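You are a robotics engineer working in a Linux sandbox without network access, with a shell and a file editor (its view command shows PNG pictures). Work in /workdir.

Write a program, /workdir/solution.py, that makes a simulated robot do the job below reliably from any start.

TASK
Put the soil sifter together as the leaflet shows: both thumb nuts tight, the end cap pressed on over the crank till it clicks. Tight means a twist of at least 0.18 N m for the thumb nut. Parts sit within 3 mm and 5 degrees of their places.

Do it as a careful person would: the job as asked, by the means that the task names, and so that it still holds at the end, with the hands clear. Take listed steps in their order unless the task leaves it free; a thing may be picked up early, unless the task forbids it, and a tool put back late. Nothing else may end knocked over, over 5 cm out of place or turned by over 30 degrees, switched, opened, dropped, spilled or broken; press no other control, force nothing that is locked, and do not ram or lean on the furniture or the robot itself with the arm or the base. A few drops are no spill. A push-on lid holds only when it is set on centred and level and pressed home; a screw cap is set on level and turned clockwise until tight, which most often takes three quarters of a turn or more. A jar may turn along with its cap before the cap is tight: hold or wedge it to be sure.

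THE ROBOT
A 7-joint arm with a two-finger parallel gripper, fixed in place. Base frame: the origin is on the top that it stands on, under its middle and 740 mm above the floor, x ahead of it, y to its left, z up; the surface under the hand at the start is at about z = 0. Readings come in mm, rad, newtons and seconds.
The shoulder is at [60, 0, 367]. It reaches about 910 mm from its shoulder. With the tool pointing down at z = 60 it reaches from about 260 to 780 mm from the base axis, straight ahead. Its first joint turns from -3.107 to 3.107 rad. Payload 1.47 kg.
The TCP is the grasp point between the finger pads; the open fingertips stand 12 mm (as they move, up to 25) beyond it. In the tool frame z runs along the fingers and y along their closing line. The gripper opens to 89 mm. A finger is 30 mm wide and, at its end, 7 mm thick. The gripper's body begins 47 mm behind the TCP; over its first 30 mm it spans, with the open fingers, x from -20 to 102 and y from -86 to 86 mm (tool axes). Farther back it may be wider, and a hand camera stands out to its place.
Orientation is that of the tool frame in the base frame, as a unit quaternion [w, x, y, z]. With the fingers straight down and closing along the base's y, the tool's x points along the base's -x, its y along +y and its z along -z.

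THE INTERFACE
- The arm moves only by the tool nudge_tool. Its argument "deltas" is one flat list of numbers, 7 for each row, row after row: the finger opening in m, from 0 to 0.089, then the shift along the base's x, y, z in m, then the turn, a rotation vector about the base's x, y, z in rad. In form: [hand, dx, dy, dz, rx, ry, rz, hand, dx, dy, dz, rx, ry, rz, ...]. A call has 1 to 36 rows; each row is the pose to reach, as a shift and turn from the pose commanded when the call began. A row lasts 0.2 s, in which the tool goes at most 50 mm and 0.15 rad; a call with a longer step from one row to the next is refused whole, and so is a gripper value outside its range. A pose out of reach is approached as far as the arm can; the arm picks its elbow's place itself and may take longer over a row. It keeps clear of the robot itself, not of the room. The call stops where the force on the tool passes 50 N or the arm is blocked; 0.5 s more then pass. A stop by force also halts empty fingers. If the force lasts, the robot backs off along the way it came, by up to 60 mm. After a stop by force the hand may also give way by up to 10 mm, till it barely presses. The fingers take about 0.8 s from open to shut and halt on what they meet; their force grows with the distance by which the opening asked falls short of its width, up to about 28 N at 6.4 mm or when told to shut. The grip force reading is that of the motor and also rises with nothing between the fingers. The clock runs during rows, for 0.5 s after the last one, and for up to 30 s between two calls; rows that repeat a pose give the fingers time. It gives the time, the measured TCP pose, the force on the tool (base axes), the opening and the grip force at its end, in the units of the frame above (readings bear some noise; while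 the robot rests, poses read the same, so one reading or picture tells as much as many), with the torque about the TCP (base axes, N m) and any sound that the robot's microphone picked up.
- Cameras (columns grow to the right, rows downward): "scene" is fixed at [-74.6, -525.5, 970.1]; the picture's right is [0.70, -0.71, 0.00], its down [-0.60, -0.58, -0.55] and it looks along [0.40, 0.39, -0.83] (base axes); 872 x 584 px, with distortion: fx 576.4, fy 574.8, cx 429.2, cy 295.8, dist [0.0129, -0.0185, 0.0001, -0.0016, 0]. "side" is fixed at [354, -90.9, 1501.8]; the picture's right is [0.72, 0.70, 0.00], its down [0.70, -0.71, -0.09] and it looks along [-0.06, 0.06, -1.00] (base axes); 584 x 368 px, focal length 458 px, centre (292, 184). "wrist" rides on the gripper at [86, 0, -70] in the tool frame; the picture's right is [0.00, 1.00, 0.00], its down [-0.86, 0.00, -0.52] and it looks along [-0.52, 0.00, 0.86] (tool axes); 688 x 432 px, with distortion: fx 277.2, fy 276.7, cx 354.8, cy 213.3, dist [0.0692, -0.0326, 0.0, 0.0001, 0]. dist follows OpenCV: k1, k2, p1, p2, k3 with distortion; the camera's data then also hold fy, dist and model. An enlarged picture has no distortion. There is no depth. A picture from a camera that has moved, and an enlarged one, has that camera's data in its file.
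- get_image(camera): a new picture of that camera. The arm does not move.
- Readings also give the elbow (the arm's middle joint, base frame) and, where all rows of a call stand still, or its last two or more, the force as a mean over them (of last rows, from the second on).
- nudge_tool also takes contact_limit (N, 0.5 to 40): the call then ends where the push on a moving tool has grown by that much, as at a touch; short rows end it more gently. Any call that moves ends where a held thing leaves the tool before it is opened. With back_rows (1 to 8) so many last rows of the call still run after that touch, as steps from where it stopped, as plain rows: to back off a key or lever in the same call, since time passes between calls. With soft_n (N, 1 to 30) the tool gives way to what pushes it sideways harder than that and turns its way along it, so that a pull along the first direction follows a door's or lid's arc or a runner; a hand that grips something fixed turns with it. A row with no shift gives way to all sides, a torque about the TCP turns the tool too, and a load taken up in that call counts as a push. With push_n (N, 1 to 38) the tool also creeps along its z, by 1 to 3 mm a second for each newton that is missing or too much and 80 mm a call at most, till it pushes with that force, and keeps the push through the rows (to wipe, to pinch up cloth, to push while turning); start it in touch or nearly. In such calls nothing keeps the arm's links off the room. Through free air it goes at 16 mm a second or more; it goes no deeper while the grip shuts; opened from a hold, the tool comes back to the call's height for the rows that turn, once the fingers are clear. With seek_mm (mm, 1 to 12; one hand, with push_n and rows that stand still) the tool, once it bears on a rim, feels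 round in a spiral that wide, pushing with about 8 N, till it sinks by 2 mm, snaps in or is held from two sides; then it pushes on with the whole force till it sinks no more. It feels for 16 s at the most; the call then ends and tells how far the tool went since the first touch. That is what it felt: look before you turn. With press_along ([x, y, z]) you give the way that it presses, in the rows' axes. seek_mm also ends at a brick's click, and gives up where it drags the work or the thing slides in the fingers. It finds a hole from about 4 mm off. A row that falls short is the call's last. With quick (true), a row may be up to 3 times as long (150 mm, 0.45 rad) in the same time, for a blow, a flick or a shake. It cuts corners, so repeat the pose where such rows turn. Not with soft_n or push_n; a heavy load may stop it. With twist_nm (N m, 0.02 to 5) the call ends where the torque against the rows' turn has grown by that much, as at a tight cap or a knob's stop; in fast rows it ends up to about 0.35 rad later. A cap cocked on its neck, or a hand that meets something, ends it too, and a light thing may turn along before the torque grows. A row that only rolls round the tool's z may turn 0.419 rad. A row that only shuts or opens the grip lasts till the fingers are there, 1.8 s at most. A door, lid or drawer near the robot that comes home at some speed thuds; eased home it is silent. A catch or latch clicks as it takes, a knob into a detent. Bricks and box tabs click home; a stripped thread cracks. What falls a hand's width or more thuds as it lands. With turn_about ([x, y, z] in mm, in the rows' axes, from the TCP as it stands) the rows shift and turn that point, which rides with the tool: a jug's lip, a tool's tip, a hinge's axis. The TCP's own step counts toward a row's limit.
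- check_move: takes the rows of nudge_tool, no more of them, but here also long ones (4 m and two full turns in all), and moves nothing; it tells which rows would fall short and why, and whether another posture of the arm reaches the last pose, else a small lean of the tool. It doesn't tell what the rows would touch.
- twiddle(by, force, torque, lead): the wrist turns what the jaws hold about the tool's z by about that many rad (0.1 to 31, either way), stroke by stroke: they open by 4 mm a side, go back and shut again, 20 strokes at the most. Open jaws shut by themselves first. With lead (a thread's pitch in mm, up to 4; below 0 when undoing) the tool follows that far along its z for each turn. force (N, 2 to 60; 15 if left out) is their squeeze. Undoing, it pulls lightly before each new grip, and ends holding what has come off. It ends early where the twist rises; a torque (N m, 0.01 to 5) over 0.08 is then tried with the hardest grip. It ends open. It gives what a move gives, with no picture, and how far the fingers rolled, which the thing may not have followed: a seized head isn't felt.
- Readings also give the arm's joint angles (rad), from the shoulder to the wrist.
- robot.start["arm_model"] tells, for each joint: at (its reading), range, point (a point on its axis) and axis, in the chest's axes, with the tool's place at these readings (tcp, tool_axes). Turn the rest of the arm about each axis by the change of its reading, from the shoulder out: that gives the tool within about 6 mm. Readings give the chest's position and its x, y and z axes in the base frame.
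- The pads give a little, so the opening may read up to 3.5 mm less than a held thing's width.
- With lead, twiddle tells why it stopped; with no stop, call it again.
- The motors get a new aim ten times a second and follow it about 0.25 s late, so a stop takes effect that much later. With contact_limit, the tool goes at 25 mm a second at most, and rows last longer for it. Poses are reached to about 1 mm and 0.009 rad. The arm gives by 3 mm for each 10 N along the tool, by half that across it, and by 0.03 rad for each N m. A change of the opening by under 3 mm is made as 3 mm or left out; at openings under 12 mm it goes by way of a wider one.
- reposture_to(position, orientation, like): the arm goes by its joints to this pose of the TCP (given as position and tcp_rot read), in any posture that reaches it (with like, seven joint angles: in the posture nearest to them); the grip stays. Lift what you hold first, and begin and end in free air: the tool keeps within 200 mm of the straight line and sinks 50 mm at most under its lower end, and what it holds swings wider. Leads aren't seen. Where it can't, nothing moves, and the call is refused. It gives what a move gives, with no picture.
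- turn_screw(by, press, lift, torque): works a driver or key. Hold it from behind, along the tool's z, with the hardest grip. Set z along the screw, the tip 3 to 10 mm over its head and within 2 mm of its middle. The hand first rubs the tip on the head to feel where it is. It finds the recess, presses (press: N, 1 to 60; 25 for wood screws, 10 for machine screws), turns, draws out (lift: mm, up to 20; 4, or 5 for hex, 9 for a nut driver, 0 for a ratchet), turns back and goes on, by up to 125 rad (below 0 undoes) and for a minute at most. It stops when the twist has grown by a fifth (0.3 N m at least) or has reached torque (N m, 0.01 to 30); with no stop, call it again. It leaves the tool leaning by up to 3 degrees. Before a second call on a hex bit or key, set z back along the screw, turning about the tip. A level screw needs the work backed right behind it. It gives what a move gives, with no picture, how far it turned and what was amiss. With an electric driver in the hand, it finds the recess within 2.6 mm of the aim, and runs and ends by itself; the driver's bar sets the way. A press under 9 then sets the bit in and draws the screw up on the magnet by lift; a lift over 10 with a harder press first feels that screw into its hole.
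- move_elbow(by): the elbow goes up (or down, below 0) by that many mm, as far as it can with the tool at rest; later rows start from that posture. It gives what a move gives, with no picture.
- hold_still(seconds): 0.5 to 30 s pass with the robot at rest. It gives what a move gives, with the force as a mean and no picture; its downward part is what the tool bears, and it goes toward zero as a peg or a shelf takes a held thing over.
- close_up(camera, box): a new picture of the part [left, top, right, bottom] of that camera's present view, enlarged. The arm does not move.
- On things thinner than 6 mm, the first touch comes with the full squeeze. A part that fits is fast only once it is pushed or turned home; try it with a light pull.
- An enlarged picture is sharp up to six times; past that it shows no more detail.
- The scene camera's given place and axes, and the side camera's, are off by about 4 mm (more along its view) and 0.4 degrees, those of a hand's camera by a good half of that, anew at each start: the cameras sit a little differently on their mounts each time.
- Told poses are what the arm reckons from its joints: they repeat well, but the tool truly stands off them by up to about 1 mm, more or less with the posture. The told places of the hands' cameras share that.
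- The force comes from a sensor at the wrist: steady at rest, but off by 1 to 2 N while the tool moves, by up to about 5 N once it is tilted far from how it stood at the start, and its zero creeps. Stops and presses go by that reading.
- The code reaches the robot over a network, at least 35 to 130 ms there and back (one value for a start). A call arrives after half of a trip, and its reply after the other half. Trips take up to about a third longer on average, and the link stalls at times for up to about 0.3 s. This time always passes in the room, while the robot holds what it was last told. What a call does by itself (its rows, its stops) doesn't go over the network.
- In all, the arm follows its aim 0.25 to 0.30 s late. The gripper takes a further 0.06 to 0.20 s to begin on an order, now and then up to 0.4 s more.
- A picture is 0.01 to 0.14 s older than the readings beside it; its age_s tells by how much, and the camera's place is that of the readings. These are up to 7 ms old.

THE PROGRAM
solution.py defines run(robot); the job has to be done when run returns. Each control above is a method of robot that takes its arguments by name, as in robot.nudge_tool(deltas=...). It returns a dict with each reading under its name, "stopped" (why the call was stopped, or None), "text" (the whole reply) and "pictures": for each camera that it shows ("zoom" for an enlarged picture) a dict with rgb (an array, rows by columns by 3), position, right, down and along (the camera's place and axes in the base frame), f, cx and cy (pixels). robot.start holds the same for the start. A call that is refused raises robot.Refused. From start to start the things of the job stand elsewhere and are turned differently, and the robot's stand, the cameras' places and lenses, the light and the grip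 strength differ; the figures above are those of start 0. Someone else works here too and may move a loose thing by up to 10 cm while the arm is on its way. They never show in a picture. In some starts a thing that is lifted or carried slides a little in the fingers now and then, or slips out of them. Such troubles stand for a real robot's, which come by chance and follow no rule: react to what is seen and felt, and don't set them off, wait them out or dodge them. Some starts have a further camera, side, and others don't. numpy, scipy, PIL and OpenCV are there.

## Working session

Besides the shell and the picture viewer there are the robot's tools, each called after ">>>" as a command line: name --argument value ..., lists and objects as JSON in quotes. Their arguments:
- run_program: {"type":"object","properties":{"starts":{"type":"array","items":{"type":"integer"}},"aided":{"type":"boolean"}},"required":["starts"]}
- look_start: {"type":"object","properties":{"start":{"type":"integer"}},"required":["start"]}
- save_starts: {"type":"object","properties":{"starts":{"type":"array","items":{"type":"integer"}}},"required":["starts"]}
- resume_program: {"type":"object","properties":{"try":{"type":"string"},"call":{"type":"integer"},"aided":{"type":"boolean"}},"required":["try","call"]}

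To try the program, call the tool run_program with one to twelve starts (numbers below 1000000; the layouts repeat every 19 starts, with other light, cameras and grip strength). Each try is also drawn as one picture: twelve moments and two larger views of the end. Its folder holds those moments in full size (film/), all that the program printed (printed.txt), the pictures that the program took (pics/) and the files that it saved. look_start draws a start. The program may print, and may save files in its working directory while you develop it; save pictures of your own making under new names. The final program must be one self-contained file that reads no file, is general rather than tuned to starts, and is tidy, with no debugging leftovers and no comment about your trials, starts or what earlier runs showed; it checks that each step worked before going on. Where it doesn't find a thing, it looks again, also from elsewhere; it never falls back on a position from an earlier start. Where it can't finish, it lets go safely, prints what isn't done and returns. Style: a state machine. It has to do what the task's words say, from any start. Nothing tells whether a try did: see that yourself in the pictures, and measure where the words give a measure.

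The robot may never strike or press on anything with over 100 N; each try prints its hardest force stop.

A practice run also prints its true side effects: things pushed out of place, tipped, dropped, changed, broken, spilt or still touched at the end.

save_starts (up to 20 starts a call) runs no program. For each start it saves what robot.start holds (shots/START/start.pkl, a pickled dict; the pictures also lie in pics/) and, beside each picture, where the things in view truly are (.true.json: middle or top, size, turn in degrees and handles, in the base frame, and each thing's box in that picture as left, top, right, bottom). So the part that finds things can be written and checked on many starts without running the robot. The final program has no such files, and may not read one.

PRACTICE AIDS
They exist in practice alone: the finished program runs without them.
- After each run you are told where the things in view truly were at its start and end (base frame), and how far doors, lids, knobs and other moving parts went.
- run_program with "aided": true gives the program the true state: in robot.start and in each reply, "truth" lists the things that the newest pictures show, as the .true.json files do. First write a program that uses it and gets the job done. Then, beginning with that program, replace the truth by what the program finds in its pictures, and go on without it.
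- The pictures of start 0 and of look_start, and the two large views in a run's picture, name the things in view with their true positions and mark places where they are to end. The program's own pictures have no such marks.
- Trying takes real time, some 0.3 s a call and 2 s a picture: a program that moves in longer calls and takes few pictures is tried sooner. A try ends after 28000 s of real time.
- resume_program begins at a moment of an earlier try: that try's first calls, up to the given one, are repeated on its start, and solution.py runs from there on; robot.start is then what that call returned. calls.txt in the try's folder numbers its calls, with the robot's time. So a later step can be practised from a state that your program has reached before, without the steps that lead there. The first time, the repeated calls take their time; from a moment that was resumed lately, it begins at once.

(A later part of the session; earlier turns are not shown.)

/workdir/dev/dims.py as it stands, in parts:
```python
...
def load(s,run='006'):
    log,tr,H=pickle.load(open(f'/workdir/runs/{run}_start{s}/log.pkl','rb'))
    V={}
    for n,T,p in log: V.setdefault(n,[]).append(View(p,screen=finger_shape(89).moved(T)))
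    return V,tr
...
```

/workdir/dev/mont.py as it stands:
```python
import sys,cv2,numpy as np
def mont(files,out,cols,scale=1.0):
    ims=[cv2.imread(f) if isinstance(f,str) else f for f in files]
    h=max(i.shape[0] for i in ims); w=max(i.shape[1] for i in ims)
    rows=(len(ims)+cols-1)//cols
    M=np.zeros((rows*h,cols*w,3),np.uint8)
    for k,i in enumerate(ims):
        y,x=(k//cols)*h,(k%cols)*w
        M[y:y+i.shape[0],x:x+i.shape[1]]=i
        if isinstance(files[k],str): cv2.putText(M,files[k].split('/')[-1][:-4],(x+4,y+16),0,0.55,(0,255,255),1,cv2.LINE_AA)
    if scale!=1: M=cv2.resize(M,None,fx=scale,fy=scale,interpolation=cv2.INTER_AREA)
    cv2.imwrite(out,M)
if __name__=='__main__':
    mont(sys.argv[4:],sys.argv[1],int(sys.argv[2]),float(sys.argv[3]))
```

```bash
cd /workdir && cat src/b_shape.py src/c_vision.py
```

```text
# ---------------------------------------------------------------- shapes

class Shape:
    """A surface of flat four-cornered faces, with the edges that a camera may see of it."""

    def __init__(self, faces=(), edges=(), sides=(), creased=()):
        self.faces = np.reshape(faces, (-1, 4, 3)).astype(float)
        self.edges = np.reshape(edges, (-1, 2, 3)).astype(float)
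        self.sides = np.reshape(sides, (-1, 2, 3)).astype(float)
        self.creased = np.array(creased, bool).ravel()

    def __add__(self, other):
        return Shape(*(np.concatenate([getattr(self, k), getattr(other, k)]) for k in ("faces", "edges", "sides", "creased")))

    def moved(self, matrix):
        return Shape(apply(matrix, self.faces), apply(matrix, self.edges), self.sides @ matrix[:3, :3].T, self.creased)

    def bare(self):
        """The same surface as a mere screen, without edges."""
        return Shape(self.faces)


def normals(faces):
    out = np.cross(faces[..., 2, :] - faces[..., 0, :], faces[..., 3, :] - faces[..., 1, :])
    return out / np.maximum(np.linalg.norm(out, axis=-1, keepdims=True), 1e-12)


def loft(rings):
    """The surface through rings of points; each runs anticlockwise, and they rise on the outer side."""
    rings = np.asarray(rings, float)
    onward = np.roll(rings, -1, 1)
    faces = np.stack([rings[:-1], onward[:-1], onward[1:], rings[1:]], 2)
    out = normals(faces)
    edges = np.concatenate([np.stack([rings[1:-1], onward[1:-1]], 2), np.stack([rings[:-1], rings[1:]], 2)])
    sides = np.concatenate([np.stack([out[:-1], out[1:]], 2), np.stack([np.roll(out, 1, 1), out], 2)])
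    return Shape(faces, edges, sides, (sides[..., 0, :] * sides[..., 1, :]).sum(-1) < 0.85)


def circle(radius, count=32):
    angles = np.arange(count) * 2 * PI / count
    return radius * np.c_[np.cos(angles), np.sin(angles)]


def at_height(outline, z):
    return np.c_[outline, np.full(len(outline), z)]


def lathe(profile, count=32, x=0.0):
    """A turned surface; the profile of (radius, height) runs outward below and inward on top."""
    return loft([at_height(circle(r, count) + (x, 0), z) for r, z in profile])


def prism(outline, low, high):
    outline = np.asarray(outline, float)
    middle = np.tile(outline.mean(0), (len(outline), 1))
    return loft([at_height(middle, low), at_height(outline, low), at_height(outline, high), at_height(middle, high)])


def oblong(xs, ys):
    return np.array([(xs[0], ys[0]), (xs[1], ys[0]), (xs[1], ys[1]), (xs[0], ys[1])], float)


def block(xs, ys, zs):
    return prism(oblong(xs, ys), *zs)


def mouth(outline, z, facing):
    """The rim of a hole in a face that looks up (1) or down (-1)."""
    points = at_height(outline, z)
    return Shape((), np.stack([points, np.roll(points, -1, 0)], 1), np.tile(facing * Z, (len(points), 2, 1)), [True] * len(points))


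def slab(a, b, thickness, low, high):
    """An upright plate between two points of the plane."""
    a, b = np.asarray(a, float), np.asarray(b, float)
    across = unit([a[1] - b[1], b[0] - a[0]]) * thickness / 2
    return prism([a - across, b - across, b + across, a + across], low, high)


def repeated(shape, count):
    return sum((shape.moved(spin(2 * PI * i / count)) for i in range(1, count)), shape)


def finger_shape(opening):
    """A screen, a little too large, for what the fingers hide from the hand camera."""
    tip, inner = fingertip(opening), opening / 2
    finger = (block((-16, 16), (inner - 0.2, inner + 8.5), (tip - 42, tip + 0.6))
              + block((-10, 10), (inner + 7, inner + 15), (tip - 44, tip - 7))
              + block((-16, 16), (inner - 6, inner + 22), (tip - 70, tip - 37)))
    return repeated(finger, 2).bare()


# ---------------------------------------------------------------- seeing

class View:
    """A picture without distortion and the place from which it was taken."""

    def __init__(self, picture, mount=None, screen=None):
        axes = np.stack([picture["right"], picture["down"], picture["along"]], 1)
        self.told = pose(Rotation.from_matrix(axes).as_matrix(), picture["position"])
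        self.camera = self.told if mount is None else self.told @ mount
        self.focal, self.centre = picture["f"], np.array([picture["cx"], picture["cy"]]) - 0.5
        self.rgb = picture["rgb"]
        self.size = np.array(self.rgb.shape[1::-1])
        self.screen = screen or Shape()
        self.tone = np.log(cv2.GaussianBlur(self.rgb.astype(np.float32), (0, 0), 0.8) + 25)

    def local(self, points):
        return (points - self.camera[:3, 3]) @ self.camera[:3, :3]

    def pixels(self, local):
        return self.focal * local[..., :2] / np.maximum(local[..., 2:], 1.0) + self.centre

    def project(self, points):
        return self.pixels(self.local(points))

    def ray(self, pixel):
        flat = (np.asarray(pixel, float) - self.centre) / self.focal
        return np.concatenate([flat, np.ones(flat.shape[:-1] + (1,))], -1) @ self.camera[:3, :3].T

    def on_level(self, pixel, z):
        ray = self.ray(pixel)
        return self.camera[:3, 3] + ray * (z - self.camera[2, 3]) / np.minimum(ray[..., 2:], -1e-6)

    def shows(self, pixels, border=0):
        return ((pixels > border) & (pixels < self.size - 1 - border)).all(-1)

    def grain(self, point):
        """Millimetres to a pixel at a point."""
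        return max(self.local(point)[2], 1.0) / self.focal

    def facing(self, faces):
        local = self.local(faces)
        return local[((normals(local) * local[:, 0]).sum(1) < 0) & (local[..., 2].min(1) > 5)]

    def silhouette(self, shape):
        mask = np.zeros(self.rgb.shape[:2], np.uint8)
        for corners in np.clip(self.pixels(self.facing(shape.faces)) * 8, -1e6, 1e6).astype(np.int32):
            cv2.fillConvexPoly(mask, corners, 1, cv2.LINE_8, 3)
        return mask > 0

    def hidden(self, points, faces):
        """Which points lie behind any of the faces."""
        local, faces = self.local(points), self.facing(faces)
        spots, corners = self.pixels(local).astype(np.float32), self.pixels(faces).astype(np.float32)
        low, high = corners.min(1), corners.max(1)
        u, v = spots[:, :1], spots[:, 1:]
        point, face = np.nonzero((u >= low[:, 0]) & (u <= high[:, 0]) & (v >= low[:, 1]) & (v <= high[:, 1]))
        rim, to_spot = (np.roll(corners, -1, 1) - corners)[face], spots[point, None] - corners[face]
        inside = (rim[..., 0] * to_spot[..., 1] - rim[..., 1] * to_spot[..., 0] <= 1e-3).all(1)
        point, face = point[inside], face[inside]
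        out = normals(faces)[face]
        share = (out * faces[face, 0]).sum(1) / np.minimum((out * local[point]).sum(1), -1e-9)
        behind = np.zeros(len(points), bool)
        behind[point[(1 - share) * local[point, 2] > 0.6]] = True
        return behind

    def outline(self, shape, others, most):
        """Points on the visible edges of a shape: their places, edges, shares along them and picture normals."""
        front = ((self.camera[:3, 3] - shape.edges.mean(1))[:, None] * shape.sides).sum(-1) > 0
        ends = self.local(shape.edges)
        live = np.nonzero(((front[:, 0] != front[:, 1]) | (shape.creased & front.any(1))) & (ends[..., 2].min(1) > 5))[0]
        ends = self.pixels(ends[live])
        run = ends[:, 1] - ends[:, 0]
        length = np.linalg.norm(run, axis=1) + 1e-9
        weight = np.minimum(length, 900) * (self.shows(ends, -100).any(1) | (length > 200))
        total = np.cumsum(np.r_[0, weight])
        marks = np.arange(0.5, total[-1], max(3.0, total[-1] / most))
        slot = np.searchsorted(total, marks) - 1
        edge, share = live[slot], (marks - total[slot]) / weight[slot]
        points = shape.edges[edge, 0] + share[:, None] * (shape.edges[edge, 1] - shape.edges[edge, 0])
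        across = np.c_[-run[slot, 1], run[slot, 0]] / length[slot, None]
        keep = np.nonzero(self.shows(self.project(points), 5))[0]
        keep = keep[~self.hidden(points[keep], np.concatenate([shape.faces, others.faces, self.screen.faces]))]
        return points[keep], edge[keep], share[keep], across[keep]

    def steps(self, pixels, across, reach, count=4):
        """The strongest steps of tone along each normal: their offsets in pixels and their weights."""
        offsets = np.arange(-reach - 2, reach + 3, dtype=np.float32)
        line = pixels[:, None] + offsets[:, None] * across[:, None]
        along = np.c_[across[:, 1], -across[:, 0]][:, None]
        lanes = [cv2.remap(self.tone, (line + k * along).astype(np.float32), None, cv2.INTER_LINEAR,
                           borderMode=cv2.BORDER_REPLICATE) for k in (-2, 0, 2)]
        tone = sum(lanes) / 3
        slope = np.linalg.norm(tone[:, 2:] - tone[:, :-2], axis=-1) / 2
        sideways = np.linalg.norm(lanes[2] - lanes[0], axis=-1)[:, 2:-2] / 4
        left, middle, right = slope[:, :-2], slope[:, 1:-1], slope[:, 2:]
        strength = np.where((middle > left) & (middle >= right), np.maximum(middle - 1.5 * sideways - 0.004, 0), 0)
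        fine = offsets[2:-2] + 0.5 * (left - right) / np.minimum(left - 2 * middle + right, -1e-9)
        best = np.argsort(-strength * (1 - 0.5 * (offsets[2:-2] / reach) ** 2), axis=1)[:, :count]
        strength = np.take_along_axis(strength, best, 1)
        return np.clip(np.take_along_axis(fine, best, 1), -reach - 1, reach + 1), strength / (strength + 0.025)


class Match:
    """The edge points of a posed shape in one view, with the picture's steps near them."""

    def __init__(self, view, shape, place, others, reach, most):
        points, self.edge, self.share, self.across = view.outline(shape.moved(place), others, most)
        self.view, self.points = view, apply(inverse(place), points)
        self.grain = view.grain(points.mean(0)) if len(points) else 1.0
        if len(points):
            pixels = view.project(points)
            offsets, self.weights = view.steps(pixels, self.across, int(np.clip(reach / self.grain, 3, 60)))
            self.marks = offsets + (pixels * self.across).sum(1)[:, None]

    def misses(self, place):
        return self.marks - (self.view.project(apply(place, self.points)) * self.across).sum(1)[:, None]

    def pull(self, place, spread):
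        """For each point: the miss in mm, its weight, and its slope against a shift of the point."""
        misses = self.misses(place)
        belief = self.weights * np.exp(-0.5 * (misses / max(spread / self.grain, 0.8)) ** 2)
        total = belief.sum(1)
        local = self.view.local(apply(place, self.points))
        slope = np.c_[self.across, -(self.across * local[:, :2]).sum(1) / local[:, 2]] * self.view.focal / local[:, 2:]
        return self.grain * (belief * misses).sum(1) / (total + 1e-9), total / (total + 0.25), self.grain * slope

    def support(self, place):
        return (np.minimum(1, 2 * self.weights) * np.exp(-0.5 * (self.misses(place) / max(0.3 / self.grain, 1.1)) ** 2)).max(1)


def fit(shape, place, views, reaches=(6, 3, 1.5), slack=(20, 20, 20, 1, 1, 1), others=None, most=500, pivot=None, axes=None):
    """Moves a shape until its edges lie on those of the pictures; gives its pose and the share of edges that agree.

    slack tells how far it may shift (mm) and turn (rad) about the pivot, along the given axes.
    """
    others, begin = others or Shape(), place
    pivot = shape.faces.mean((0, 1)) if pivot is None else pivot
    axes = np.eye(3) if axes is None else axes
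    frame = np.kron(np.eye(2), axes)
    stiffness = frame @ np.diag(1 / np.square(slack)) @ frame.T
    for reach in reaches:
        matches = [Match(view, shape, place, others, reach, most) for view in views]
        matches = [match for match in matches if len(match.points) > 5]
        if not matches:
            return place, 0.0
        for spread in reach * np.array([0.6, 0.45, 0.35, 0.25, 0.18, 0.13]):
            middle = apply(place, pivot)
            drift = np.r_[middle - apply(begin, pivot), turn_vector(place[:3, :3] @ begin[:3, :3].T)]
            matrix, vector = stiffness.copy(), -stiffness @ drift
            for match in matches:
                miss, weight, slope = match.pull(place, spread)
                slope = slope @ match.view.camera[:3, :3].T
                rows = np.c_[slope, np.cross(apply(place, match.points) - middle, slope)]
                weight = weight * min(1.0, 150 / len(weight)) / (0.5 + spread) ** 2
                matrix += rows.T @ (rows * weight[:, None])
                vector += rows.T @ (weight * miss)
            step = np.linalg.solve(matrix, vector)
            place = shift(*(middle + step[:3])) @ pose(turn(step[3:])) @ shift(*-middle) @ place
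    return place, float(np.concatenate([match.support(place) for match in matches]).mean())


def calibrate(shape, place, views, mount):
    """Finds how the hand camera truly sits, from views of a shape that stands on the table."""
    stiffness = np.diag(1 / np.square([30, 30, 0.3, 0.002, 0.002, 1, 3, 3, 3, 0.006, 0.006, 0.006]))
    total = np.zeros(12)
    for reach in (8, 5, 3, 2, 1.2):
        matches = [Match(view, shape, place, Shape(), reach, 700) for view in views]
        for spread in reach * np.array([0.6, 0.45, 0.35, 0.25, 0.18, 0.13]):
            matrix, vector = stiffness.copy(), -stiffness @ total
            for match in (m for m in matches if len(m.points) > 5):
                miss, weight, slope = match.pull(place, spread)
                points, outer = apply(place, match.points), slope @ match.view.camera[:3, :3].T
                rows = np.c_[outer, np.cross(points - place[:3, 3], outer), -slope, -np.cross(match.view.local(points), slope)]
                weight = weight * min(1.0, 100 / len(weight)) / (0.5 + spread) ** 2
                matrix += rows.T @ (rows * weight[:, None])
                vector += rows.T @ (weight * miss)
            step = np.linalg.solve(matrix, vector)
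            total += step
            place = pose(turn(step[3:6]) @ place[:3, :3], place[:3, 3] + step[:3])
            mount = mount @ pose(turn(step[9:]), step[6:9])
            for view in views:
                view.camera = view.told @ mount
    return place, mount
```

```bash
cd /workdir && cat src/d_arm.py
```

```text
# ---------------------------------------------------------------- the robot's own shape

SHOULDER = np.array([60.0, 0.0, 367.0])
UPPER_ARM = np.array([52.5, 0.0, 293.0])
FOREARM = np.array([-77.5, 0.0, 342.5])
WRIST_TO_TCP = np.array([-76.0, 0.0, 246.8])
FLANGE = np.diag([-1.0, -1.0, 1.0])
JOINT_LOW = np.array([-3.054, -2.024, -3.054, -0.052, -3.054, -1.658, -3.054])
JOINT_HIGH = np.array([3.054, 2.059, 3.054, 3.159, 3.054, 3.106, 3.054])
PEDESTAL = [box((-142, 142), (-134, 218), (62, 100)), tube(0, 110, (0, 62)), tube(0, 36, (100, 1300), -106, 171)]
COLUMN = [tube(0, 64, (100, 300), 60), tube(0, 92, (270, 430), 60)]
TABLE = box((-3000, 3000), (-3000, 3000), (-500, 0))
FULL_OPENING = 89.0
PAD_HALF = 15.5


def fingertip(opening):
    """How far the fingertips stand beyond the TCP."""
    return math.sqrt(55 ** 2 - ((opening - 18) / 2) ** 2) - 30.6


def lattice(xs, ys, zs, radius=0.0):
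    return [(x, y, z, radius) for x in xs for y in ys for z in zs]


def finger_balls(opening):
    tip, balls = fingertip(opening), []
    for side in (-1, 1):
        inner = side * opening / 2
        balls += lattice(np.linspace(-PAD_HALF, PAD_HALF, 8), (inner, inner + 7.5 * side), tip - np.linspace(0, 41, 10))
        balls += lattice((-5, 0, 5), (inner + 10 * side,), tip - np.arange(13, 42, 5), 4.5)
        balls += lattice((-7, 7), (inner + 7 * side,), (tip - 50,), 11)
    return np.array(balls)


def palm_balls(opening):
    tip, balls = fingertip(opening), []
    knuckle = np.array([66 + 0.36 * (opening - 30), tip - 71 - 0.17 * (opening - 30)])
    for side in (-1, 1):
        for far in (np.array([opening / 2 + 12, tip - 46]), np.array([45, -88])):
            balls += [(0, side * y, z, 10) for y, z in np.linspace(knuckle - (7, 0), far, 4)]
    balls += lattice((-3, 16), np.linspace(-36, 36, 5), (-64,), 17)
    balls += lattice((3,), (-22, 0, 22), (-88, -112, -136), 38) + lattice((0,), (-10, 0), (-168,), 46)
    balls += lattice((-45,), (-8, 8), (-93, -111), 17)
    balls += [(93, 0, -84, 22), (72, 0, -102, 9), (60, 0, -111, 9), (48, 0, -120, 9)]
    return np.array(balls)


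def hand_balls(opening):
    return np.vstack([finger_balls(opening), palm_balls(opening)])


def link_frames(q):
    upper = about_z(q[..., 0]) @ about_y(q[..., 1]) @ about_z(q[..., 2])
    fore = upper @ about_y(q[..., 3])
    wrist = fore @ about_z(q[..., 4]) @ about_y(q[..., 5])
    elbow_at = SHOULDER + upper @ UPPER_ARM
    return upper, fore, wrist, elbow_at, elbow_at + fore @ FOREARM


def tool_pose(q):
    _, _, wrist, _, wrist_at = link_frames(q)
    return pose(wrist @ about_z(q[6]) @ FLANGE, wrist_at + wrist @ WRIST_TO_TCP)


def link_balls(q):
    """Balls round the elbow, the forearm and the wrist, for one posture or many."""
    upper, fore, wrist, elbow_at, wrist_at = link_frames(q)
    spots = [(elbow_at - 110 * upper[..., 2], 75), (elbow_at, 85), (elbow_at + fore @ (-77.5, 0, 90), 60),
             (elbow_at + fore @ (-77.5, 0, 170), 58), (elbow_at + fore @ (-77.5, 0, 255), 62), (wrist_at, 66),
             (wrist_at + wrist @ (-76, 0, 0), 56), (wrist_at + wrist @ (-76, 0, 50), 44)]
    return np.stack([np.concatenate([at, np.full(at.shape[:-1] + (1,), size)], -1) for at, size in spots], -2)


def postures(tool, margin=0.08):
    """All postures that reach a tool pose, sampled over the last joint."""
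    q7 = np.linspace(JOINT_LOW[6], JOINT_HIGH[6], 120)
    wrist = tool[:3, :3] @ FLANGE @ about_z(-q7)
    span = tool[:3, 3] - wrist @ WRIST_TO_TCP - SHOULDER
    bend = ((span ** 2).sum(1) - UPPER_ARM @ UPPER_ARM - FOREARM @ FOREARM) / (2 * norm(UPPER_ARM) * norm(FOREARM))
    q4 = np.arccos(np.clip(bend, -1, 1)) + angle_between(UPPER_ARM, FOREARM)
    in_fore = about_y(-q4) @ UPPER_ARM + FOREARM
    in_wrist = np.einsum("nji,nj->ni", wrist, span)
    sine = -in_wrist[:, 1] / in_fore[:, 0]
    real = (np.abs(bend) < 0.985) & (np.abs(sine) < 1)
    q7, q4, wrist, in_fore, in_wrist, sine = (a[real] for a in (q7, q4, wrist, in_fore, in_wrist, sine))
    found = []
    for q5 in (np.arcsin(sine), wrap(PI - np.arcsin(sine))):
        q6 = wrap(np.arctan2(in_fore[:, 0] * np.cos(q5), in_fore[:, 2]) - np.arctan2(in_wrist[:, 0], in_wrist[:, 2]))
        upper = wrist @ about_y(-q6) @ about_z(-q5) @ about_y(-q4)
        for sign in (1, -1):
            q1 = np.arctan2(sign * upper[:, 1, 2], sign * upper[:, 0, 2])
            q3 = np.arctan2(sign * upper[:, 2, 1], -sign * upper[:, 2, 0])
            found.append(np.stack([q1, sign * np.arccos(np.clip(upper[:, 2, 2], -1, 1)), q3, q4, q5, q6, q7], 1))
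    found = np.concatenate(found)
    return found[joint_room(found) > margin]


def joint_room(q):
    return np.minimum(q - JOINT_LOW, JOINT_HIGH - q).min(-1)


def awkwardness(q):
    """Low for an elbow that stands high, with untwisted links and joints far from their ends."""
    room = np.minimum(q - JOINT_LOW, JOINT_HIGH - q)
    ends = (np.maximum(0, np.array([0.5, 0.5, 0.5, 0.25, 0.5, 0.4, 0.8]) - room) ** 2).sum(-1)
    return (660 - link_frames(q)[3][..., 2]) / 120 + 0.25 * q[..., 2] ** 2 + 0.25 * q[..., 4] ** 2 + 10 * ends


def follow(q, goal):
    """The postures along a straight tool path from q, or None where a joint would meet its end."""
    begin, q, trail = tool_pose(q), np.array(q, float), []
    distance, angle = gap(begin, goal)
    for share in np.linspace(0, 1, 2 + int(max(distance / 30, angle / 0.2)))[1:]:
        aim = blend(begin, goal, share)
        for _ in range(10):
            upper, fore, wrist, elbow_at, wrist_at = link_frames(q)
            tcp = wrist_at + wrist @ WRIST_TO_TCP
            error = np.r_[(aim[:3, 3] - tcp) / 300, turn_vector(aim[:3, :3] @ (wrist @ about_z(q[6]) @ FLANGE).T)]
            if norm(error) < 2e-3:
                break
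            axes = np.array([Z, about_z(q[0])[:, 1], upper[:, 2], upper[:, 1], fore[:, 2], wrist[:, 1], wrist[:, 2]])
            levers = tcp - np.array([SHOULDER, SHOULDER, SHOULDER, elbow_at, wrist_at, wrist_at, tcp])
            jacobian = np.vstack([np.cross(axes, levers).T / 300, axes.T])
            step = jacobian.T @ np.linalg.solve(jacobian @ jacobian.T + 1e-4 * np.eye(6), error)
            q = q + step * min(1.0, 0.3 / np.abs(step).max())
        if norm(error) > 1e-2 or joint_room(q) < 0.03:
            return None
        trail.append(q)
    return np.array(trail)


class Planner:
    """Finds postures and joint paths that keep the arm, the hand and its load off given solids."""

    def __init__(self, solids, opening=FULL_OPENING, load=None):
        self.solids = solids + PEDESTAL + COLUMN
        self.balls = hand_balls(opening) if load is None else np.vstack([hand_balls(opening), load])

    def hand_gap(self, tool):
        return float(clearance(carry(tool, self.balls), self.solids))

    def link_gap(self, q):
        return clearance(link_balls(q), self.solids)

    def posture(self, tool, near=None, visits=()):
        """The best posture at a tool pose from which straight moves also reach the poses in visits."""
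        found = postures(tool)
        if not len(found):
            return None
        room = self.link_gap(found)
        cost = awkwardness(found) + np.maximum(0, 40 - room) / 25
        if near is not None:
            cost = cost + 0.12 * np.abs(found - near).sum(1)
        tried = []
        for index in np.argsort(cost):
            q = found[index]
            if room[index] < 8 or cost[index] > 7.5 or any(np.abs(q - other).max() < 0.35 for other in tried):
                continue
            if all(self.reaches(q, other) for other in visits):
                return q
            tried.append(q)
            if len(tried) > 5:
                break
        return None

    def reaches(self, q, tool):
        trail = follow(q, tool)
        return trail is not None and self.link_gap(trail).min() > 4

    def free(self, a, b, margin):
        count = 2 + int(np.abs(b - a).max() / 0.06)
        line = np.linspace(a, b, count)
        if self.link_gap(line).min() < min(10.0, self.link_gap(line[[0, -1]]).min() - 1):
            return False
        ends = [(tool_pose(q), self.hand_gap(tool_pose(q))) for q in (a, b)]
        for index in sorted(range(1, count - 1), key=lambda i: (i % 4, i)):
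            tool = tool_pose(line[index])
            need = min([margin] + [room - 1 + 0.1 * gap(tool, end)[0] for end, room in ends])
            if self.hand_gap(tool) < need or tool[2, 2] > 0.1:
                return False
        return True

    def raised(self, q, height):
        tool = tool_pose(q)
        outward = (tool[:3, 3] - SHOULDER) * (1, 1, 0)
        for rise in (height, 0.5 * height):
            goal = shift(*(rise * Z + unit(outward) * (np.clip(norm(outward), 270, 600) - norm(outward)))) @ tool
            trail = follow(q, goal)
            if trail is not None:
                return trail[-1]
        return q

    def paths(self, begin, goal, margin=22.0):
        """Yields clear joint paths, as lists of postures, the most direct first."""
        def overhead(q):
            return np.array([heading(tool_pose(q)[:3, 3] - SHOULDER), -0.35, 0, 2.25, 0, 1.2, q[6]])

        def ways():
            yield []
            for height in (70, 150, 240):
                up, down = self.raised(begin, height), self.raised(goal, height)
                yield from ([down], [up], [up, down])
            yield from ([up, overhead(up), down], [up, overhead(down), down], [up, overhead(up), overhead(down), down])
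            chance = np.random.default_rng(0)
            for _ in range(60):
                middle = (up + down) / 2 + chance.normal(0, 0.6, 7)
                yield [up, np.clip(middle, JOINT_LOW + 0.15, JOINT_HIGH - 0.15), down]

        for way in ways():
            stations = [begin] + way + [goal]
            if all(self.free(a, b, margin) for a, b in zip(stations, stations[1:])):
                yield stations[1:]


class Arm:
    """The robot's controls, in poses rather than rows."""

    def __init__(self, robot):
        self.robot = robot
        self.grip = min(FULL_OPENING, robot.start["opening"])
        self.note(robot.start)

    def note(self, reading):
        self.reading = reading
        self.tool, self.q = reading_pose(reading), np.array(reading["joint angles"])
        self.opening = reading["opening"]
        self.force = np.array(reading.get("mean force", reading["ft_force"]))
        self.sounds = [line for line in reading["text"].split("\n") if "heard" in line or "sound" in line]
        return reading

    def rows(self, steps, **options):
        """Runs rows given as (shift, turn) from the commanded pose."""
        deltas = [float(v) for move, roll in steps for v in (self.grip / 1000, *np.asarray(move) / 1000, *roll)]
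        return self.note(self.robot.nudge_tool(deltas=deltas, **options))

    def nudge(self, move=(0, 0, 0), roll=(0, 0, 0), pace=30.0, rest=0, **options):
        """Shifts and turns the tool from its commanded pose, by pace mm a row at the most."""
        move, roll = np.asarray(move, float), np.asarray(roll, float)
        count = max(1, math.ceil(norm(move) / pace), math.ceil(norm(roll) / 0.12))
        while True:
            now = min(count, 36 - rest)
            shares = [min(i, now) / count for i in range(1, now + rest + 1)]
            reading = self.rows([(move * s, roll * s) for s in shares], **options)
            if now == count or reading["stopped"] or "out of reach" in reading["text"]:
                return reading
            move, roll, count = move * (1 - now / count), roll * (1 - now / count), count - now

    def go(self, goal, **options):
        """A straight move to a pose."""
        return self.nudge(goal[:3, 3] - self.tool[:3, 3], turn_vector(goal[:3, :3] @ self.tool[:3, :3].T), **options)

    def set_grip(self, opening):
        self.grip = float(np.clip(opening, 0, FULL_OPENING))
        return self.nudge(rest=1)

    def reposture(self, q):
        tool = tool_pose(q)
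        x, y, z, w = Rotation.from_matrix(tool[:3, :3]).as_quat().tolist()
        return self.note(self.robot.reposture_to(position=tool[:3, 3].tolist(), orientation=[w, x, y, z], like=q.tolist()))

    def travel(self, planner, goal):
        """Goes to a posture through free air."""
        for attempt in range(4):
            path = next(itertools.islice(planner.paths(self.q, goal), attempt, None), None)
            if path is None:
                break
            try:
                for station in path:
                    begin = self.q
                    pieces = math.ceil(np.abs((station - begin) * (1, 1, 1, 1, 1, 1, 0.5)).max() / 1.3)
                    for q in np.linspace(begin, station, pieces + 1)[1:]:
                        if self.reposture(q)["stopped"]:
                            raise Setback("the arm was stopped on its way: " + self.reading["stopped"])
                return
            except self.robot.Refused:
                continue
        raise Setback("found no clear way for the arm")
```

```bash
cd /workdir && cat dev/dims.py dev/ex5.py dev/lib.py; cat shots/0/pics/*scene*.true.json | head -150
```

```text
from lib import *
from types import SimpleNamespace as NS
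def stand(d):
    post=block((d.px-d.pw,d.px+d.pw),(-d.pd,d.pd),(d.bt,d.pt))+lathe([(d.sr,d.pt),(d.sr,d.top-d.sc),(d.sr-d.sc,d.top),(0,d.top)],20,d.px)
    return block((-110,110),(-80,80),(0,d.bt))+lathe([(d.ro,d.bt),(d.ro,d.rt),(d.rc,d.rt),(d.ri,d.rt-d.ch),(d.ri,d.bt),(d.ri-5,d.bt)],64)+repeated(post,2)
def drum(d):
    spoke=block((-d.sw,d.sw),(d.hr-1,d.lr+1),(d.sb,d.st))
    return lathe([(d.lr,d.lt),(d.lr,0),(d.so,0),(d.so,d.fb),(79,d.fb),(79,d.ft),(d.wo,d.ft),(d.wo,52),(d.wi,52),(d.wi,d.lt),(d.lr,d.lt),(d.lr,d.lt-1)],64)+repeated(spoke,3)+lathe([(0,d.hb),(d.hr,d.hb),(d.hr,d.ht),(d.pr,d.ht),(d.pr,d.pt-d.pc),(d.pr-d.pc,d.pt),(0,d.pt)])
def mesh(d):
    return lathe([(d.ri,0),(71,0),(71,d.t),(d.ri,d.t),(d.ri,0)],64)+lathe([(d.hr,d.hb),(d.hr,20),(d.b,20),(d.b,5)])
def paddle(d):
    P=[(d.x0,d.y0),(d.x1,d.y1),(d.x2,d.y2),(d.x3,d.y3)]
    bl=sum((slab(a,b,d.th,0,d.bh) for a,b in zip(P,P[1:])),Shape())
    return repeated(bl,2)+lathe([(d.b,d.hb+8),(d.b,d.hb+d.bc),(d.b2,d.hb),(d.hr,d.hb),(d.hr,d.ht),(d.sr,d.ht),(d.sr,d.st-d.sc),(d.sr-d.sc,d.st),(0,d.st)])+block((-d.q,d.q),(-d.q,d.q),(d.st,d.qt))+lathe([(d.pr,d.qt),(d.pr,86-d.pc),(d.pr-d.pc,86),(0,86)],20)
def bridge(d):
    c=circle(d.c,16); o=np.vstack([c[0:5]+(110-d.c,14-d.c),c[4:9]+(d.c-110,14-d.c),c[8:13]+(d.c-110,d.c-14),np.vstack([c[12:16],c[:1]])+(110-d.c,d.c-14)])
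    s=prism(o,0,10)
    for x,r in((0,d.r0),(d.x,d.r1),(-d.x,d.r1)): s=s+mouth(circle(r)+(x,0),10,1)
    return s
def crank(d):
    return block((-d.h,d.h),(-d.h,d.h),(0,d.ht))+mouth(oblong((-d.q,d.q),(-d.q,d.q)),d.ht,1)+mouth(oblong((-d.q2,d.q2),(-d.q2,d.q2)),0,-1)+block((d.h,d.ae),(-d.aw,d.aw),(d.ab,d.at))+lathe([(0,d.kb),(d.kr-d.kc0,d.kb),(d.kr,d.kb+d.kc1),(d.kr,d.kt-d.kc),(d.kr2,d.kt),(0,d.kt)],32,d.kx)
def cap(d):
    return lathe([(d.b,8),(d.b,d.ch),(d.bc,0),(d.r,0),(d.r,d.t),(d.r2,16),(0,16)])
def nut(d):
    a=np.radians(np.ravel([[30*i-d.a2,30*i-d.a1,30*i+d.a1,30*i+d.a2] for i in range(12)])); r=np.tile([d.rv,d.r,d.r,d.rv],12); o=np.c_[r*np.cos(a),r*np.sin(a)]; u=o/r[:,None]
    return loft([at_height(u*d.b0,3),at_height(u*d.b0,d.c),at_height(u*d.b1,0),at_height(u*d.cr,0),at_height(u*d.cr,d.ct),at_height(o,d.ct),at_height(o,16),at_height(u*d.b,16),at_height(u*d.b,13)])
M={'sifter stand':(stand,dict(px=94.2,pw=8.4,pd=11.3,bt=6,pt=116.5,sr=4,sc=1,ro=79,rt=66.5,rc=76,ri=75,ch=1,top=136)),
'sifter drum':(drum,dict(sw=3.5,hr=12,lr=66,sb=8,st=14,lt=14,so=72,fb=7,ft=10,wo=75,wi=72.5,hb=6,ht=14,pr=6,pt=46,pc=1.5)),
'blue mesh':(mesh,dict(ri=65,t=4,hr=12,hb=2,b=6.5)),
'red paddle':(paddle,dict(x0=15.6,y0=0,x1=33,y1=3,x2=50,y2=12.3,x3=62,y3=26,th=3,bh=17.7,b=6.5,b2=8,bc=1.5,hb=13,hr=12.5,ht=37,sr=6.5,st=59,sc=1,q=4.5,qt=77,pr=3.5,pc=1)),
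'green bridge':(bridge,dict(c=7,r0=7.2,x=96,r1=4.6)),
'crank':(crank,dict(h=11,ht=18,q=5,q2=5,ae=65,aw=7,ab=9,at=17,kb=17,kr=10,kc0=2,kc1=2,kt=48,kc=3.5,kr2=7,kx=57)),
'yellow end cap':(cap,dict(b=3.7,ch=1.2,bc=5,r=10,t=13,r2=7)),
'thumb nut':(nut,dict(b0=4.2,b1=4.8,c=0.6,cr=8,ct=4,r=14.5,rv=13.3,a1=5,a2=11,b=4))}
MID={'sifter stand':(0,0,68),'sifter drum':(0,0,26),'blue mesh':(0,0,10),'red paddle':(0,0,43),'green bridge':(0,0,5),'crank':(28,0,24),'yellow end cap':(0,0,8),'thumb nut':(0,0,8)}
def inits(name,t):
    c=np.array(t['centre'],float); yaw=math.radians(t['yaw']); tl=math.radians(t['tilt'])
    if tl<0.2: Rs=[about_z(yaw)@about_y(tl)]
    elif tl>3: Rs=[about_y(PI)]
    else: Rs=[about_z(yaw+a)@turn(X*s*tl) for a in (0,) for s in (1,-1)]
    return [pose(R,c-R@MID[name]) for R in Rs]
def load(s,run='006'):
    log,tr,H=pickle.load(open(f'/workdir/runs/{run}_start{s}/log.pkl','rb'))
    V={}
    for n,T,p in log: V.setdefault(n,[]).append(View(p,screen=finger_shape(89).moved(T)))
    return V,tr
def solve(name,sets,d,reaches=(3,2,1.5,1,1),fixed=()):
    """sets: list of [views,place]; free per-view shifts soak up arm errors"""
    f=M[name][0]; keys=[k for k in d if k not in fixed]; d=dict(d)
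    for reach in reaches:
        sh=f(NS(**d)); dE=[(f(NS(**{**d,k:d[k]+0.01})).edges-sh.edges)/0.01 for k in keys]
        nv=sum(len(s[0]) for s in sets); n=len(keys)+6*len(sets)+3*nv
        A=np.diag([1/1.0**2]*len(keys)+[1/100,1/100,1/100,10,10,10]*len(sets)+[1/0.15**2]*3*nv); b=np.zeros(n); vi=0
        for si,(views,place) in enumerate(sets):
            for v in views:
                m=Match(v,sh,place,Shape(),reach,1500); vi+=1
                if len(m.points)<6: continue
                miss,w,sl=m.pull(place,reach*0.4); sl=sl@v.camera[:3,:3].T; J=np.zeros((len(w),n)); so=sl@place[:3,:3]
                for j,D in enumerate(dE): J[:,j]=((D[m.edge,0]*(1-m.share[:,None])+D[m.edge,1]*m.share[:,None])*so).sum(1)
                o=len(keys)+6*si; J[:,o:o+6]=np.c_[sl,np.cross(apply(place,m.points)-place[:3,3],sl)]
                o=len(keys)+6*len(sets)+3*(vi-1); J[:,o:o+3]=sl
                A+=J.T@(J*w[:,None]); b+=J.T@(w*miss)
        x=np.linalg.solve(A,b); vi=0
        for j,k in enumerate(keys): d[k]+=x[j]
        for si,s in enumerate(sets):
            o=len(keys)+6*si; s[1]=pose(turn(x[o+3:o+6])@s[1][:3,:3],s[1][:3,3]+x[o:o+3])
            for v in s[0]:
                o=len(keys)+6*len(sets)+3*vi; vi+=1; v.camera=shift(*-x[o:o+3])@v.camera
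    return d

DOWNR=np.diag([1.,-1,-1])
def room_solids(L):
    front=L@pose(about_y(0.52),(-96,0,0))
    return [TABLE,box((0,120),(-212,212),(-20,308)).moved(front),box((110,400),(-3000,3000),(0,2000)).moved(L),box((-2000,400),(-900,-630),(0,2000)).moved(L),tube(0,130,(0,600),12,555).moved(L)]
def wview(robot,arm):
    w=robot.start['pictures']['wrist']; C=pose(np.stack([w['right'],w['down'],w['along']],1),w['position'])
    return inverse(reading_pose(robot.start))@C
def zoom(robot,arm,P,k):
    w=robot.start['pictures']['wrist']; C=arm.tool@wview(robot,arm); d=apply(inverse(C),P); x,y=d[:2]/d[2]; r2=x*x+y*y; s=1+w['dist'][0]*r2+w['dist'][1]*r2*r2
    u,v=w['f']*x*s+w['cx'],w['fy']*y*s+w['cy']; a,b=344/k,216/k
    u=min(max(u,a),688-a); v=min(max(v,b),432-b)
    return robot.close_up(camera='wrist',box=[float(u-a),float(v-b),float(u+a),float(v+b)])
def run(robot):
    import pickle,time
    arm=Arm(robot); tr={}
    def upd(r):
        for t in r.get('truth',[]): tr.setdefault(t['name'],{})[tuple(t['centre'])]=t
    upd(robot.start)
    one=lambda n:list(tr[n].values())[0]
    b=one('green bridge'); st=one('sifter stand')
    L=pose(about_z(0),(590,st['centre'][1],0))
    solids=room_solids(L)+[tube(0,135,(0,140),*st['centre'][:2]),box((-2000,2000),(-2000,2000),(0,40))]
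    pl=Planner(solids); H=wview(robot,arm); log=[]
    def view(name,P,dist,elev,azs,k):
        P=np.array(P,float)
        for az in azs:
            best=None
            for daz in (0,0.3,-0.3,0.6,-0.6):
                d=-(math.cos(elev)*direction(az+daz)+math.sin(elev)*Z)
                for pitch in (0.54-(PI/2-elev),):
                    R=about_z(az+daz)@about_y(-pitch)@DOWNR
                    T=pose(R); T[:3,3]=P-dist*d-R@H[:3,3]
                    if pl.hand_gap(T)<15: continue
                    q=pl.posture(T,arm.q)
                    if q is not None and best is None: best=q
                if best is not None: break
            if best is None: print('noview',name,az); continue
            try: arm.travel(pl,best)
            except Setback as e: print(e); continue
            for kk in k:
                r=zoom(robot,arm,P,kk); upd(r); log.append((name,arm.tool.copy(),r['pictures']['zoom']))
    for name,dist,k in (('sifter stand',300,(1.9,)),('sifter drum',250,(2.3,)),('blue mesh',230,(2.5,)),('red paddle',210,(3,6)),('crank',200,(5,)),('green bridge',250,(2.2,)),('yellow end cap',190,(6,)),('thumb nut',190,(6,))):
        t=one(name); az=heading(np.array(t['centre'])-SHOULDER)
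        view(name,t['centre'],dist,1.5,(az,),k)
        view(name,t['centre'],dist,0.75,(az+1.7,az-1.7),k)
    pickle.dump((log,tr,H),open('log.pkl','wb'))
import glob,pickle,sys,os,json,time
sys.path.insert(0,'/workdir/dev')
from mont import mont
for _f in sorted(glob.glob('/workdir/src/*.py')): exec(compile(open(_f).read(),_f,'exec'))
np.set_printoptions(precision=2,suppress=True,linewidth=200)
def overlay(view,shapes,label='',others=None,k=1):
    im=cv2.resize(view.rgb[:,:,::-1],None,fx=k,fy=k,interpolation=cv2.INTER_CUBIC)
    for sh in shapes:
        pts=view.outline(sh,others or Shape(),900)[0]
        for u,v in (view.project(pts)+0.5)*k-0.5: cv2.circle(im,(int(u*16),int(v*16)),10,(255,0,255),-1,cv2.LINE_AA,4)
    cv2.putText(im,label,(4,16),0,0.55,(0,255,255),1,cv2.LINE_AA)
    return im
{"time_s": 0.0, "things": [{"name": "sifter stand", "centre": [327.0, 6.0, 68.0], "size": [220.0, 160.0, 136.0], "yaw": 15.0, "tilt": 0, "foot_top_z": [0.0, 136.0], "box": [322, 211, 446, 344]}, {"name": "sifter drum", "centre": [223.0, 224.0, 35.0], "size": [158.0, 158.0, 52.0], "yaw": -85.0, "tilt": 0, "foot_top_z": [9.0, 61.0], "handles": [[223.0, 224.0, 43.0]], "box": [260, 210, 315, 282]}, {"name": "blue mesh", "centre": [416.0, 366.0, 19.0], "size": [142.0, 142.0, 20.0], "yaw": 81.0, "tilt": 0, "foot_top_z": [9.0, 29.0], "handles": [[416.0, 366.0, 22.0]], "box": [277, 150, 338, 195]}, {"name": "red paddle", "centre": [406.0, -353.0, 21.0], "size": [124.0, 56.0, 86.0], "yaw": -69.0, "tilt": 90, "foot_top_z": [-20.0, 63.0], "box": [519, 339, 593, 389]}, {"name": "green bridge", "centre": [171.0, -312.0, 26.0], "size": [220.0, 28.0, 10.0], "yaw": -93.0, "tilt": 0, "foot_top_z": [21.0, 31.0], "box": [398, 391, 496, 496]}, {"name": "crank", "centre": [330.0, -292.0, 30.0], "size":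 [78.0, 22.0, 48.0], "yaw": -37.0, "tilt": 8, "foot_top_z": [1.0, 60.0], "box": [473, 360, 522, 384]}, {"name": "thumb nut", "centre": [334.0, -403.0, 17.0], "size": [29.0, 29.0, 16.0], "yaw": 123.0, "tilt": 0, "foot_top_z": [9.0, 25.0], "box": [538, 404, 556, 422]}, {"name": "thumb nut", "centre": [282.0, -485.0, 14.0], "size": [29.0, 29.0, 16.0], "yaw": 2.0, "tilt": 90, "foot_top_z": [-4.0, 32.0], "box": [559, 460, 576, 478]}, {"name": "yellow end cap", "centre": [285.0, -349.0, 17.0], "size": [20.0, 20.0, 16.0], "yaw": 48.0, "tilt": 0, "foot_top_z": [9.0, 25.0], "box": [499, 406, 511, 420]}, {"name": "sifter leaflet", "centre": [590.0, -12.0, 133.0], "size": [420.0, 193.0, 265.0], "yaw": -91.0, "tilt": 0, "foot_top_z": [0.0, 265.0], "box": [382, 83, 600, 303]}, {"name": "right sifter parts board", "centre": [291.0, -319.0, 19.0], "size": [300.0, 320.0, 38.0], "yaw": -93.0, "tilt": 0, "foot_top_z": [0.0, 38.0], "box": [372, 299, 616, 531]}]}
```

View /workdir/start0/pics/000_scene.png

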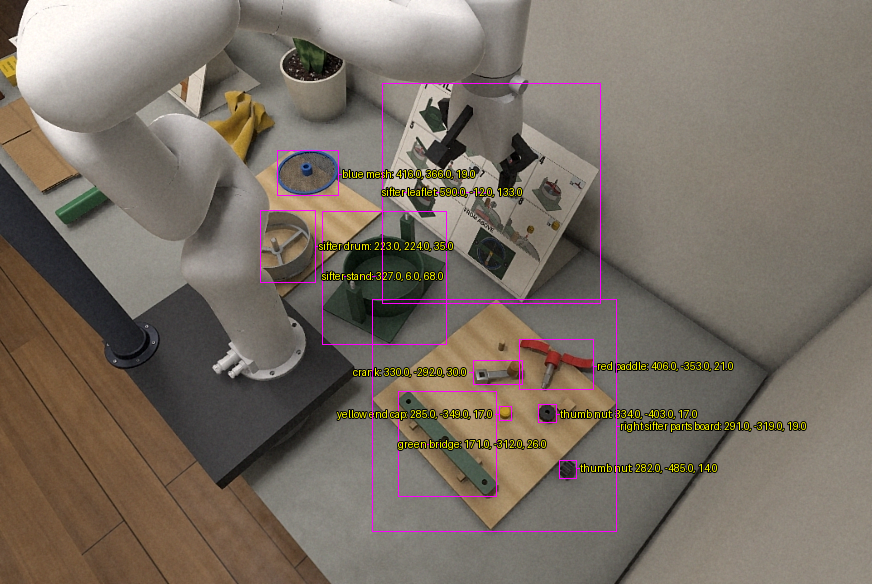

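```bash
cd /workdir && ls runs runs/003_start0/pics runs/006_start5/pics | head -150; python3 -c "
import pickle
d=pickle.load(open('dev/dims.pkl','rb'));print(d)"; cat dev/t2.py
```

```text
runs:
002_start0
003_start0
004_start7
005_start7
006_start1
006_start12
006_start5

runs/003_start0/pics:
000_scene.json
000_scene.png
000_side.json
000_side.png
000_wrist.json
000_wrist.png
003_zoom.json
003_zoom.png
005_zoom.json
005_zoom.png
008_zoom.json
008_zoom.png
010_zoom.json
010_zoom.png
012_zoom.json
012_zoom.png
014_zoom.json
014_zoom.png
018_zoom.json
018_zoom.png
019_zoom.json
019_zoom.png
021_zoom.json
021_zoom.png
022_zoom.json
022_zoom.png
025_zoom.json
025_zoom.png
026_zoom.json
026_zoom.png
028_zoom.json
028_zoom.png
029_zoom.json
029_zoom.png
031_zoom.json
031_zoom.png
032_zoom.json
032_zoom.png
035_zoom.json
035_zoom.png
036_zoom.json
036_zoom.png
041_zoom.json
041_zoom.png
044_zoom.json
044_zoom.png
046_zoom.json
046_zoom.png
049_zoom.json
049_zoom.png
051_zoom.json
051_zoom.png
054_zoom.json
054_zoom.png
056_zoom.json
056_zoom.png
059_zoom.json
059_zoom.png
061_zoom.json
061_zoom.png
064_zoom.json
064_zoom.png
066_zoom.json
066_zoom.png
068_zoom.json
068_zoom.png
071_zoom.json
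071_zoom.png
073_zoom.json
073_zoom.png
075_zoom.json
075_zoom.png
078_zoom.json
078_zoom.png
080_zoom.json
080_zoom.png
082_zoom.json
082_zoom.png

runs/006_start5/pics:
000_scene.json
000_scene.png
000_side.json
000_side.png
000_wrist.json
000_wrist.png
003_zoom.json
003_zoom.png
009_zoom.json
009_zoom.png
016_zoom.json
016_zoom.png
021_zoom.json
021_zoom.png
024_zoom.json
024_zoom.png
026_zoom.json
026_zoom.png
034_zoom.json
034_zoom.png
040_zoom.json
040_zoom.png
041_zoom.json
041_zoom.png
046_zoom.json
046_zoom.png
047_zoom.json
047_zoom.png
052_zoom.json
052_zoom.png
053_zoom.json
053_zoom.png
059_zoom.json
059_zoom.png
064_zoom.json
064_zoom.png
067_zoom.json
067_zoom.png
071_zoom.json
071_zoom.png
073_zoom.json
073_zoom.png
076_zoom.json
076_zoom.png
079_zoom.json
079_zoom.png
082_zoom.json
082_zoom.png
084_zoom.json
084_zoom.png
({'sifter stand': {'px': np.float64(94.40136210810851), 'pw': np.float64(8.16159322049514), 'pd': np.float64(11.63949471616497), 'bt': np.float64(8.032837714537031), 'pt': np.float64(117.54959657888094), 'sr': np.float64(3.9369956393954606), 'sc': np.float64(0.9189651297092852), 'ro': np.float64(78.9320259038751), 'rt': np.float64(67.60577901362787), 'rc': np.float64(74.93913412046327), 'ri': np.float64(75.441058192911), 'ch': np.float64(1.325626554175824), 'top': 136}, 'sifter drum': {'sw': np.float64(3.7467363936800675), 'hr': np.float64(12.184176971117186), 'lr': np.float64(67.22699515671857), 'sb': np.float64(7.380371434524661), 'st': np.float64(12.620162280708627), 'lt': np.float64(13.699390405634723), 'so': np.float64(72.0), 'fb': np.float64(5.343422332903824), 'ft': np.float64(9.6043232799065), 'wo': np.float64(75.54372157280721), 'wi': np.float64(72.24296027151588), 'hb': np.float64(7.249409718895904), 'ht': np.float64(13.606662136786506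), 'pr': np.float64(5.9455106853057265), 'pt': np.float64(44.89978273660573), 'pc': np.float64(1.1903026219210673)}, 'blue mesh': {'ri': np.float64(64.88109877664898), 't': np.float64(4.4758301442587864), 'hr': np.float64(12.123942116348227), 'hb': np.float64(2.0), 'b': np.float64(6.2758857265849874)}, 'red paddle': {'x0': np.float64(15.727939661358644), 'y0': np.float64(-0.01890364258746807), 'x1': np.float64(33.33873687460256), 'y1': np.float64(3.0840897547642854), 'x2': np.float64(50.79445194644044), 'y2': np.float64(12.43406717188672), 'x3': np.float64(63.201170008489036), 'y3': np.float64(26.42707900198854), 'th': np.float64(3.0348118658588734), 'bh': np.float64(17.678094237891994), 'b': np.float64(6.577581417189662), 'b2': np.float64(7.990337574296215), 'bc': np.float64(1.5278492434142306), 'hb': np.float64(12.79095036179493), 'hr': np.float64(12.529398096053304), 'ht': np.float64(36.91689370631418), 'sr': np.float64(6.569940266380287), 'st': np.float64(59.06955185624047), 'sc': np.float64(1.2424010602412272), 'q': np.float64(4.568337952454125), 'qt': np.float64(75.91922501901182), 'pr': np.float64(3.530203144764319), 'pc': np.float64(0.7555255700790858)}, 'green bridge': {'c': np.float64(6.137967694827392), 'r0': np.float64(6.929818672295326), 'x': np.float64(94.21512576751051), 'r1': np.float64(4.375822529174274)}, 'crank': {'h': np.float64(10.758833877472469), 'ht': np.float64(17.026252564305757), 'q': np.float64(4.93277804757007), 'q2': np.float64(4.987300687700314), 'ae': np.float64(65.96672584863896), 'aw': np.float64(6.28601768034609), 'ab': np.float64(7.682593486378149), 'at': np.float64(15.44445539018873), 'kb': np.float64(15.328167781936452), 'kr': np.float64(10.532760646216408), 'kc0': np.float64(2.840618453264761), 'kc1': np.float64(3.7977159330330013),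 'kt': 48, 'kc': np.float64(4.142641152771371), 'kr2': np.float64(7.031985961188695), 'kx': np.float64(57.341907890714126)}, 'yellow end cap': {'b': np.float64(3.922853822967136), 'ch': np.float64(0.9155062815070317), 'bc': np.float64(4.975359175475098), 'r': np.float64(10.07492332479368), 't': np.float64(12.96277253285114), 'r2': np.float64(7.070306286589662)}, 'thumb nut': {'b0': np.float64(4.35333539475646), 'b1': np.float64(4.8), 'c': np.float64(0.5989394417755252), 'cr': np.float64(8.0), 'ct': np.float64(3.951093869742707), 'r': np.float64(14.609582456684848), 'rv': np.float64(13.639105164778828), 'a1': np.float64(4.9864313879836075), 'a2': np.float64(9.902487962373216), 'b': np.float64(4.140764923416687)}}, {5: array([[ 9.99972519e-01, -4.21677852e-04,  7.40164827e-03,
        -7.79072425e-01],
       [ 4.39271941e-04,  9.99997082e-01, -2.37558542e-03,
         5.59700670e-01],
       [-7.40062494e-03,  2.37877148e-03,  9.99969786e-01,
        -4.73376445e-01],
       [ 0.00000000e+00,  0.00000000e+00,  0.00000000e+00,
         1.00000000e+00]]), 1: array([[ 9.99997408e-01, -2.26860363e-03,  1.91121827e-04,
        -2.76145603e-01],
       [ 2.26846851e-03,  9.99997179e-01,  7.04236848e-04,
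         1.34487073e+00],
       [-1.92718922e-04, -7.03801470e-04,  9.99999734e-01,
         3.19771058e+00],
       [ 0.00000000e+00,  0.00000000e+00,  0.00000000e+00,
         1.00000000e+00]]), 12: array([[ 9.99999434e-01, -1.97350454e-04,  1.04594209e-03,
         2.85600290e-01],
       [ 1.96596168e-04,  9.99999721e-01,  7.21208696e-04,
         1.81515225e+00],
       [-1.04608413e-03, -7.21002659e-04,  9.99999193e-01,
         4.70567462e-01],
       [ 0.00000000e+00,  0.00000000e+00,  0.00000000e+00,
         1.00000000e+00]])})
from dims import *
D={s:load(s) for s in (5,1,12)}
n='sifter stand'; d=M[n][1]; mounts={}
for it in range(5):
    sh=M[n][0](NS(**d)); sets=[]
    for s,(V,tr) in D.items():
        for v in V[n]: v.camera=v.told
        p=inits(n,list(tr[n].values())[0])[0]
        p,mt=calibrate(sh,p,V[n],np.eye(4)); mounts[s]=mt
        if it==4: print(s,p[:3,3],mt[:3,3],np.degrees(turn_vector(mt[:3,:3])),fit(sh,p,V[n],reaches=(1,))[1])
        sets.append([V[n],p])
    d=solve(n,sets,d,reaches=(3,2,1.5,1,1) if it<3 else (1.5,1,1),fixed=('top',))
print({k:round(float(v),2) for k,v in d.items()})
out={n:d}
ims=[overlay(v,[M[n][0](NS(**d)).moved(sets[2][1])]) for v in sets[2][0]]
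for n in list(M)[1:]:
    d=M[n][1]; sh=M[n][0](NS(**d)); sets=[]
    for s,(V,tr) in D.items():
        for v in V[n]: v.camera=v.told@mounts[s]
        if len(V[n])<2: continue
        t=list(tr[n].values())[0]
        res=[fit(sh,p,V[n],reaches=(8,5,3,2),slack=(5,5,2,.05,.05,.1)) for p0 in inits(n,t) for p in ([p0] if n!='thumb nut' else [p0@spin(a) for a in (0,.13,.26,.39)])]
        p,sc=max(res,key=lambda r:r[1]); sets.append([V[n],p])
    for it in range(3): d=solve(n,sets,d,reaches=(1.5,1,1),fixed=('kt',))
    d=solve(n,sets,d,reaches=(0.7,0.5,0.5),fixed=('kt',)); out[n]=d; sh=M[n][0](NS(**d))
    print(n,{k:round(float(v),2) for k,v in d.items()},[(p[:3,3].round(1),round(fit(sh,p,V,reaches=(1,))[1],2)) for V,p in sets])
    pickle.dump([overlay(v,[sh.moved(p)],n) for V,p in sets for v in V],open(f'/tmp/ov_{n.split()[-1]}.pkl','wb'))
pickle.dump((out,mounts),open('dims.pkl','wb'))
L=lambda n:pickle.load(open(f'/tmp/ov_{n}.pkl','rb'))
mont(L('crank')[1:6]+L('nut')[-3:]+L('cap')[-1:],'/tmp/a.png',3,0.9)
```

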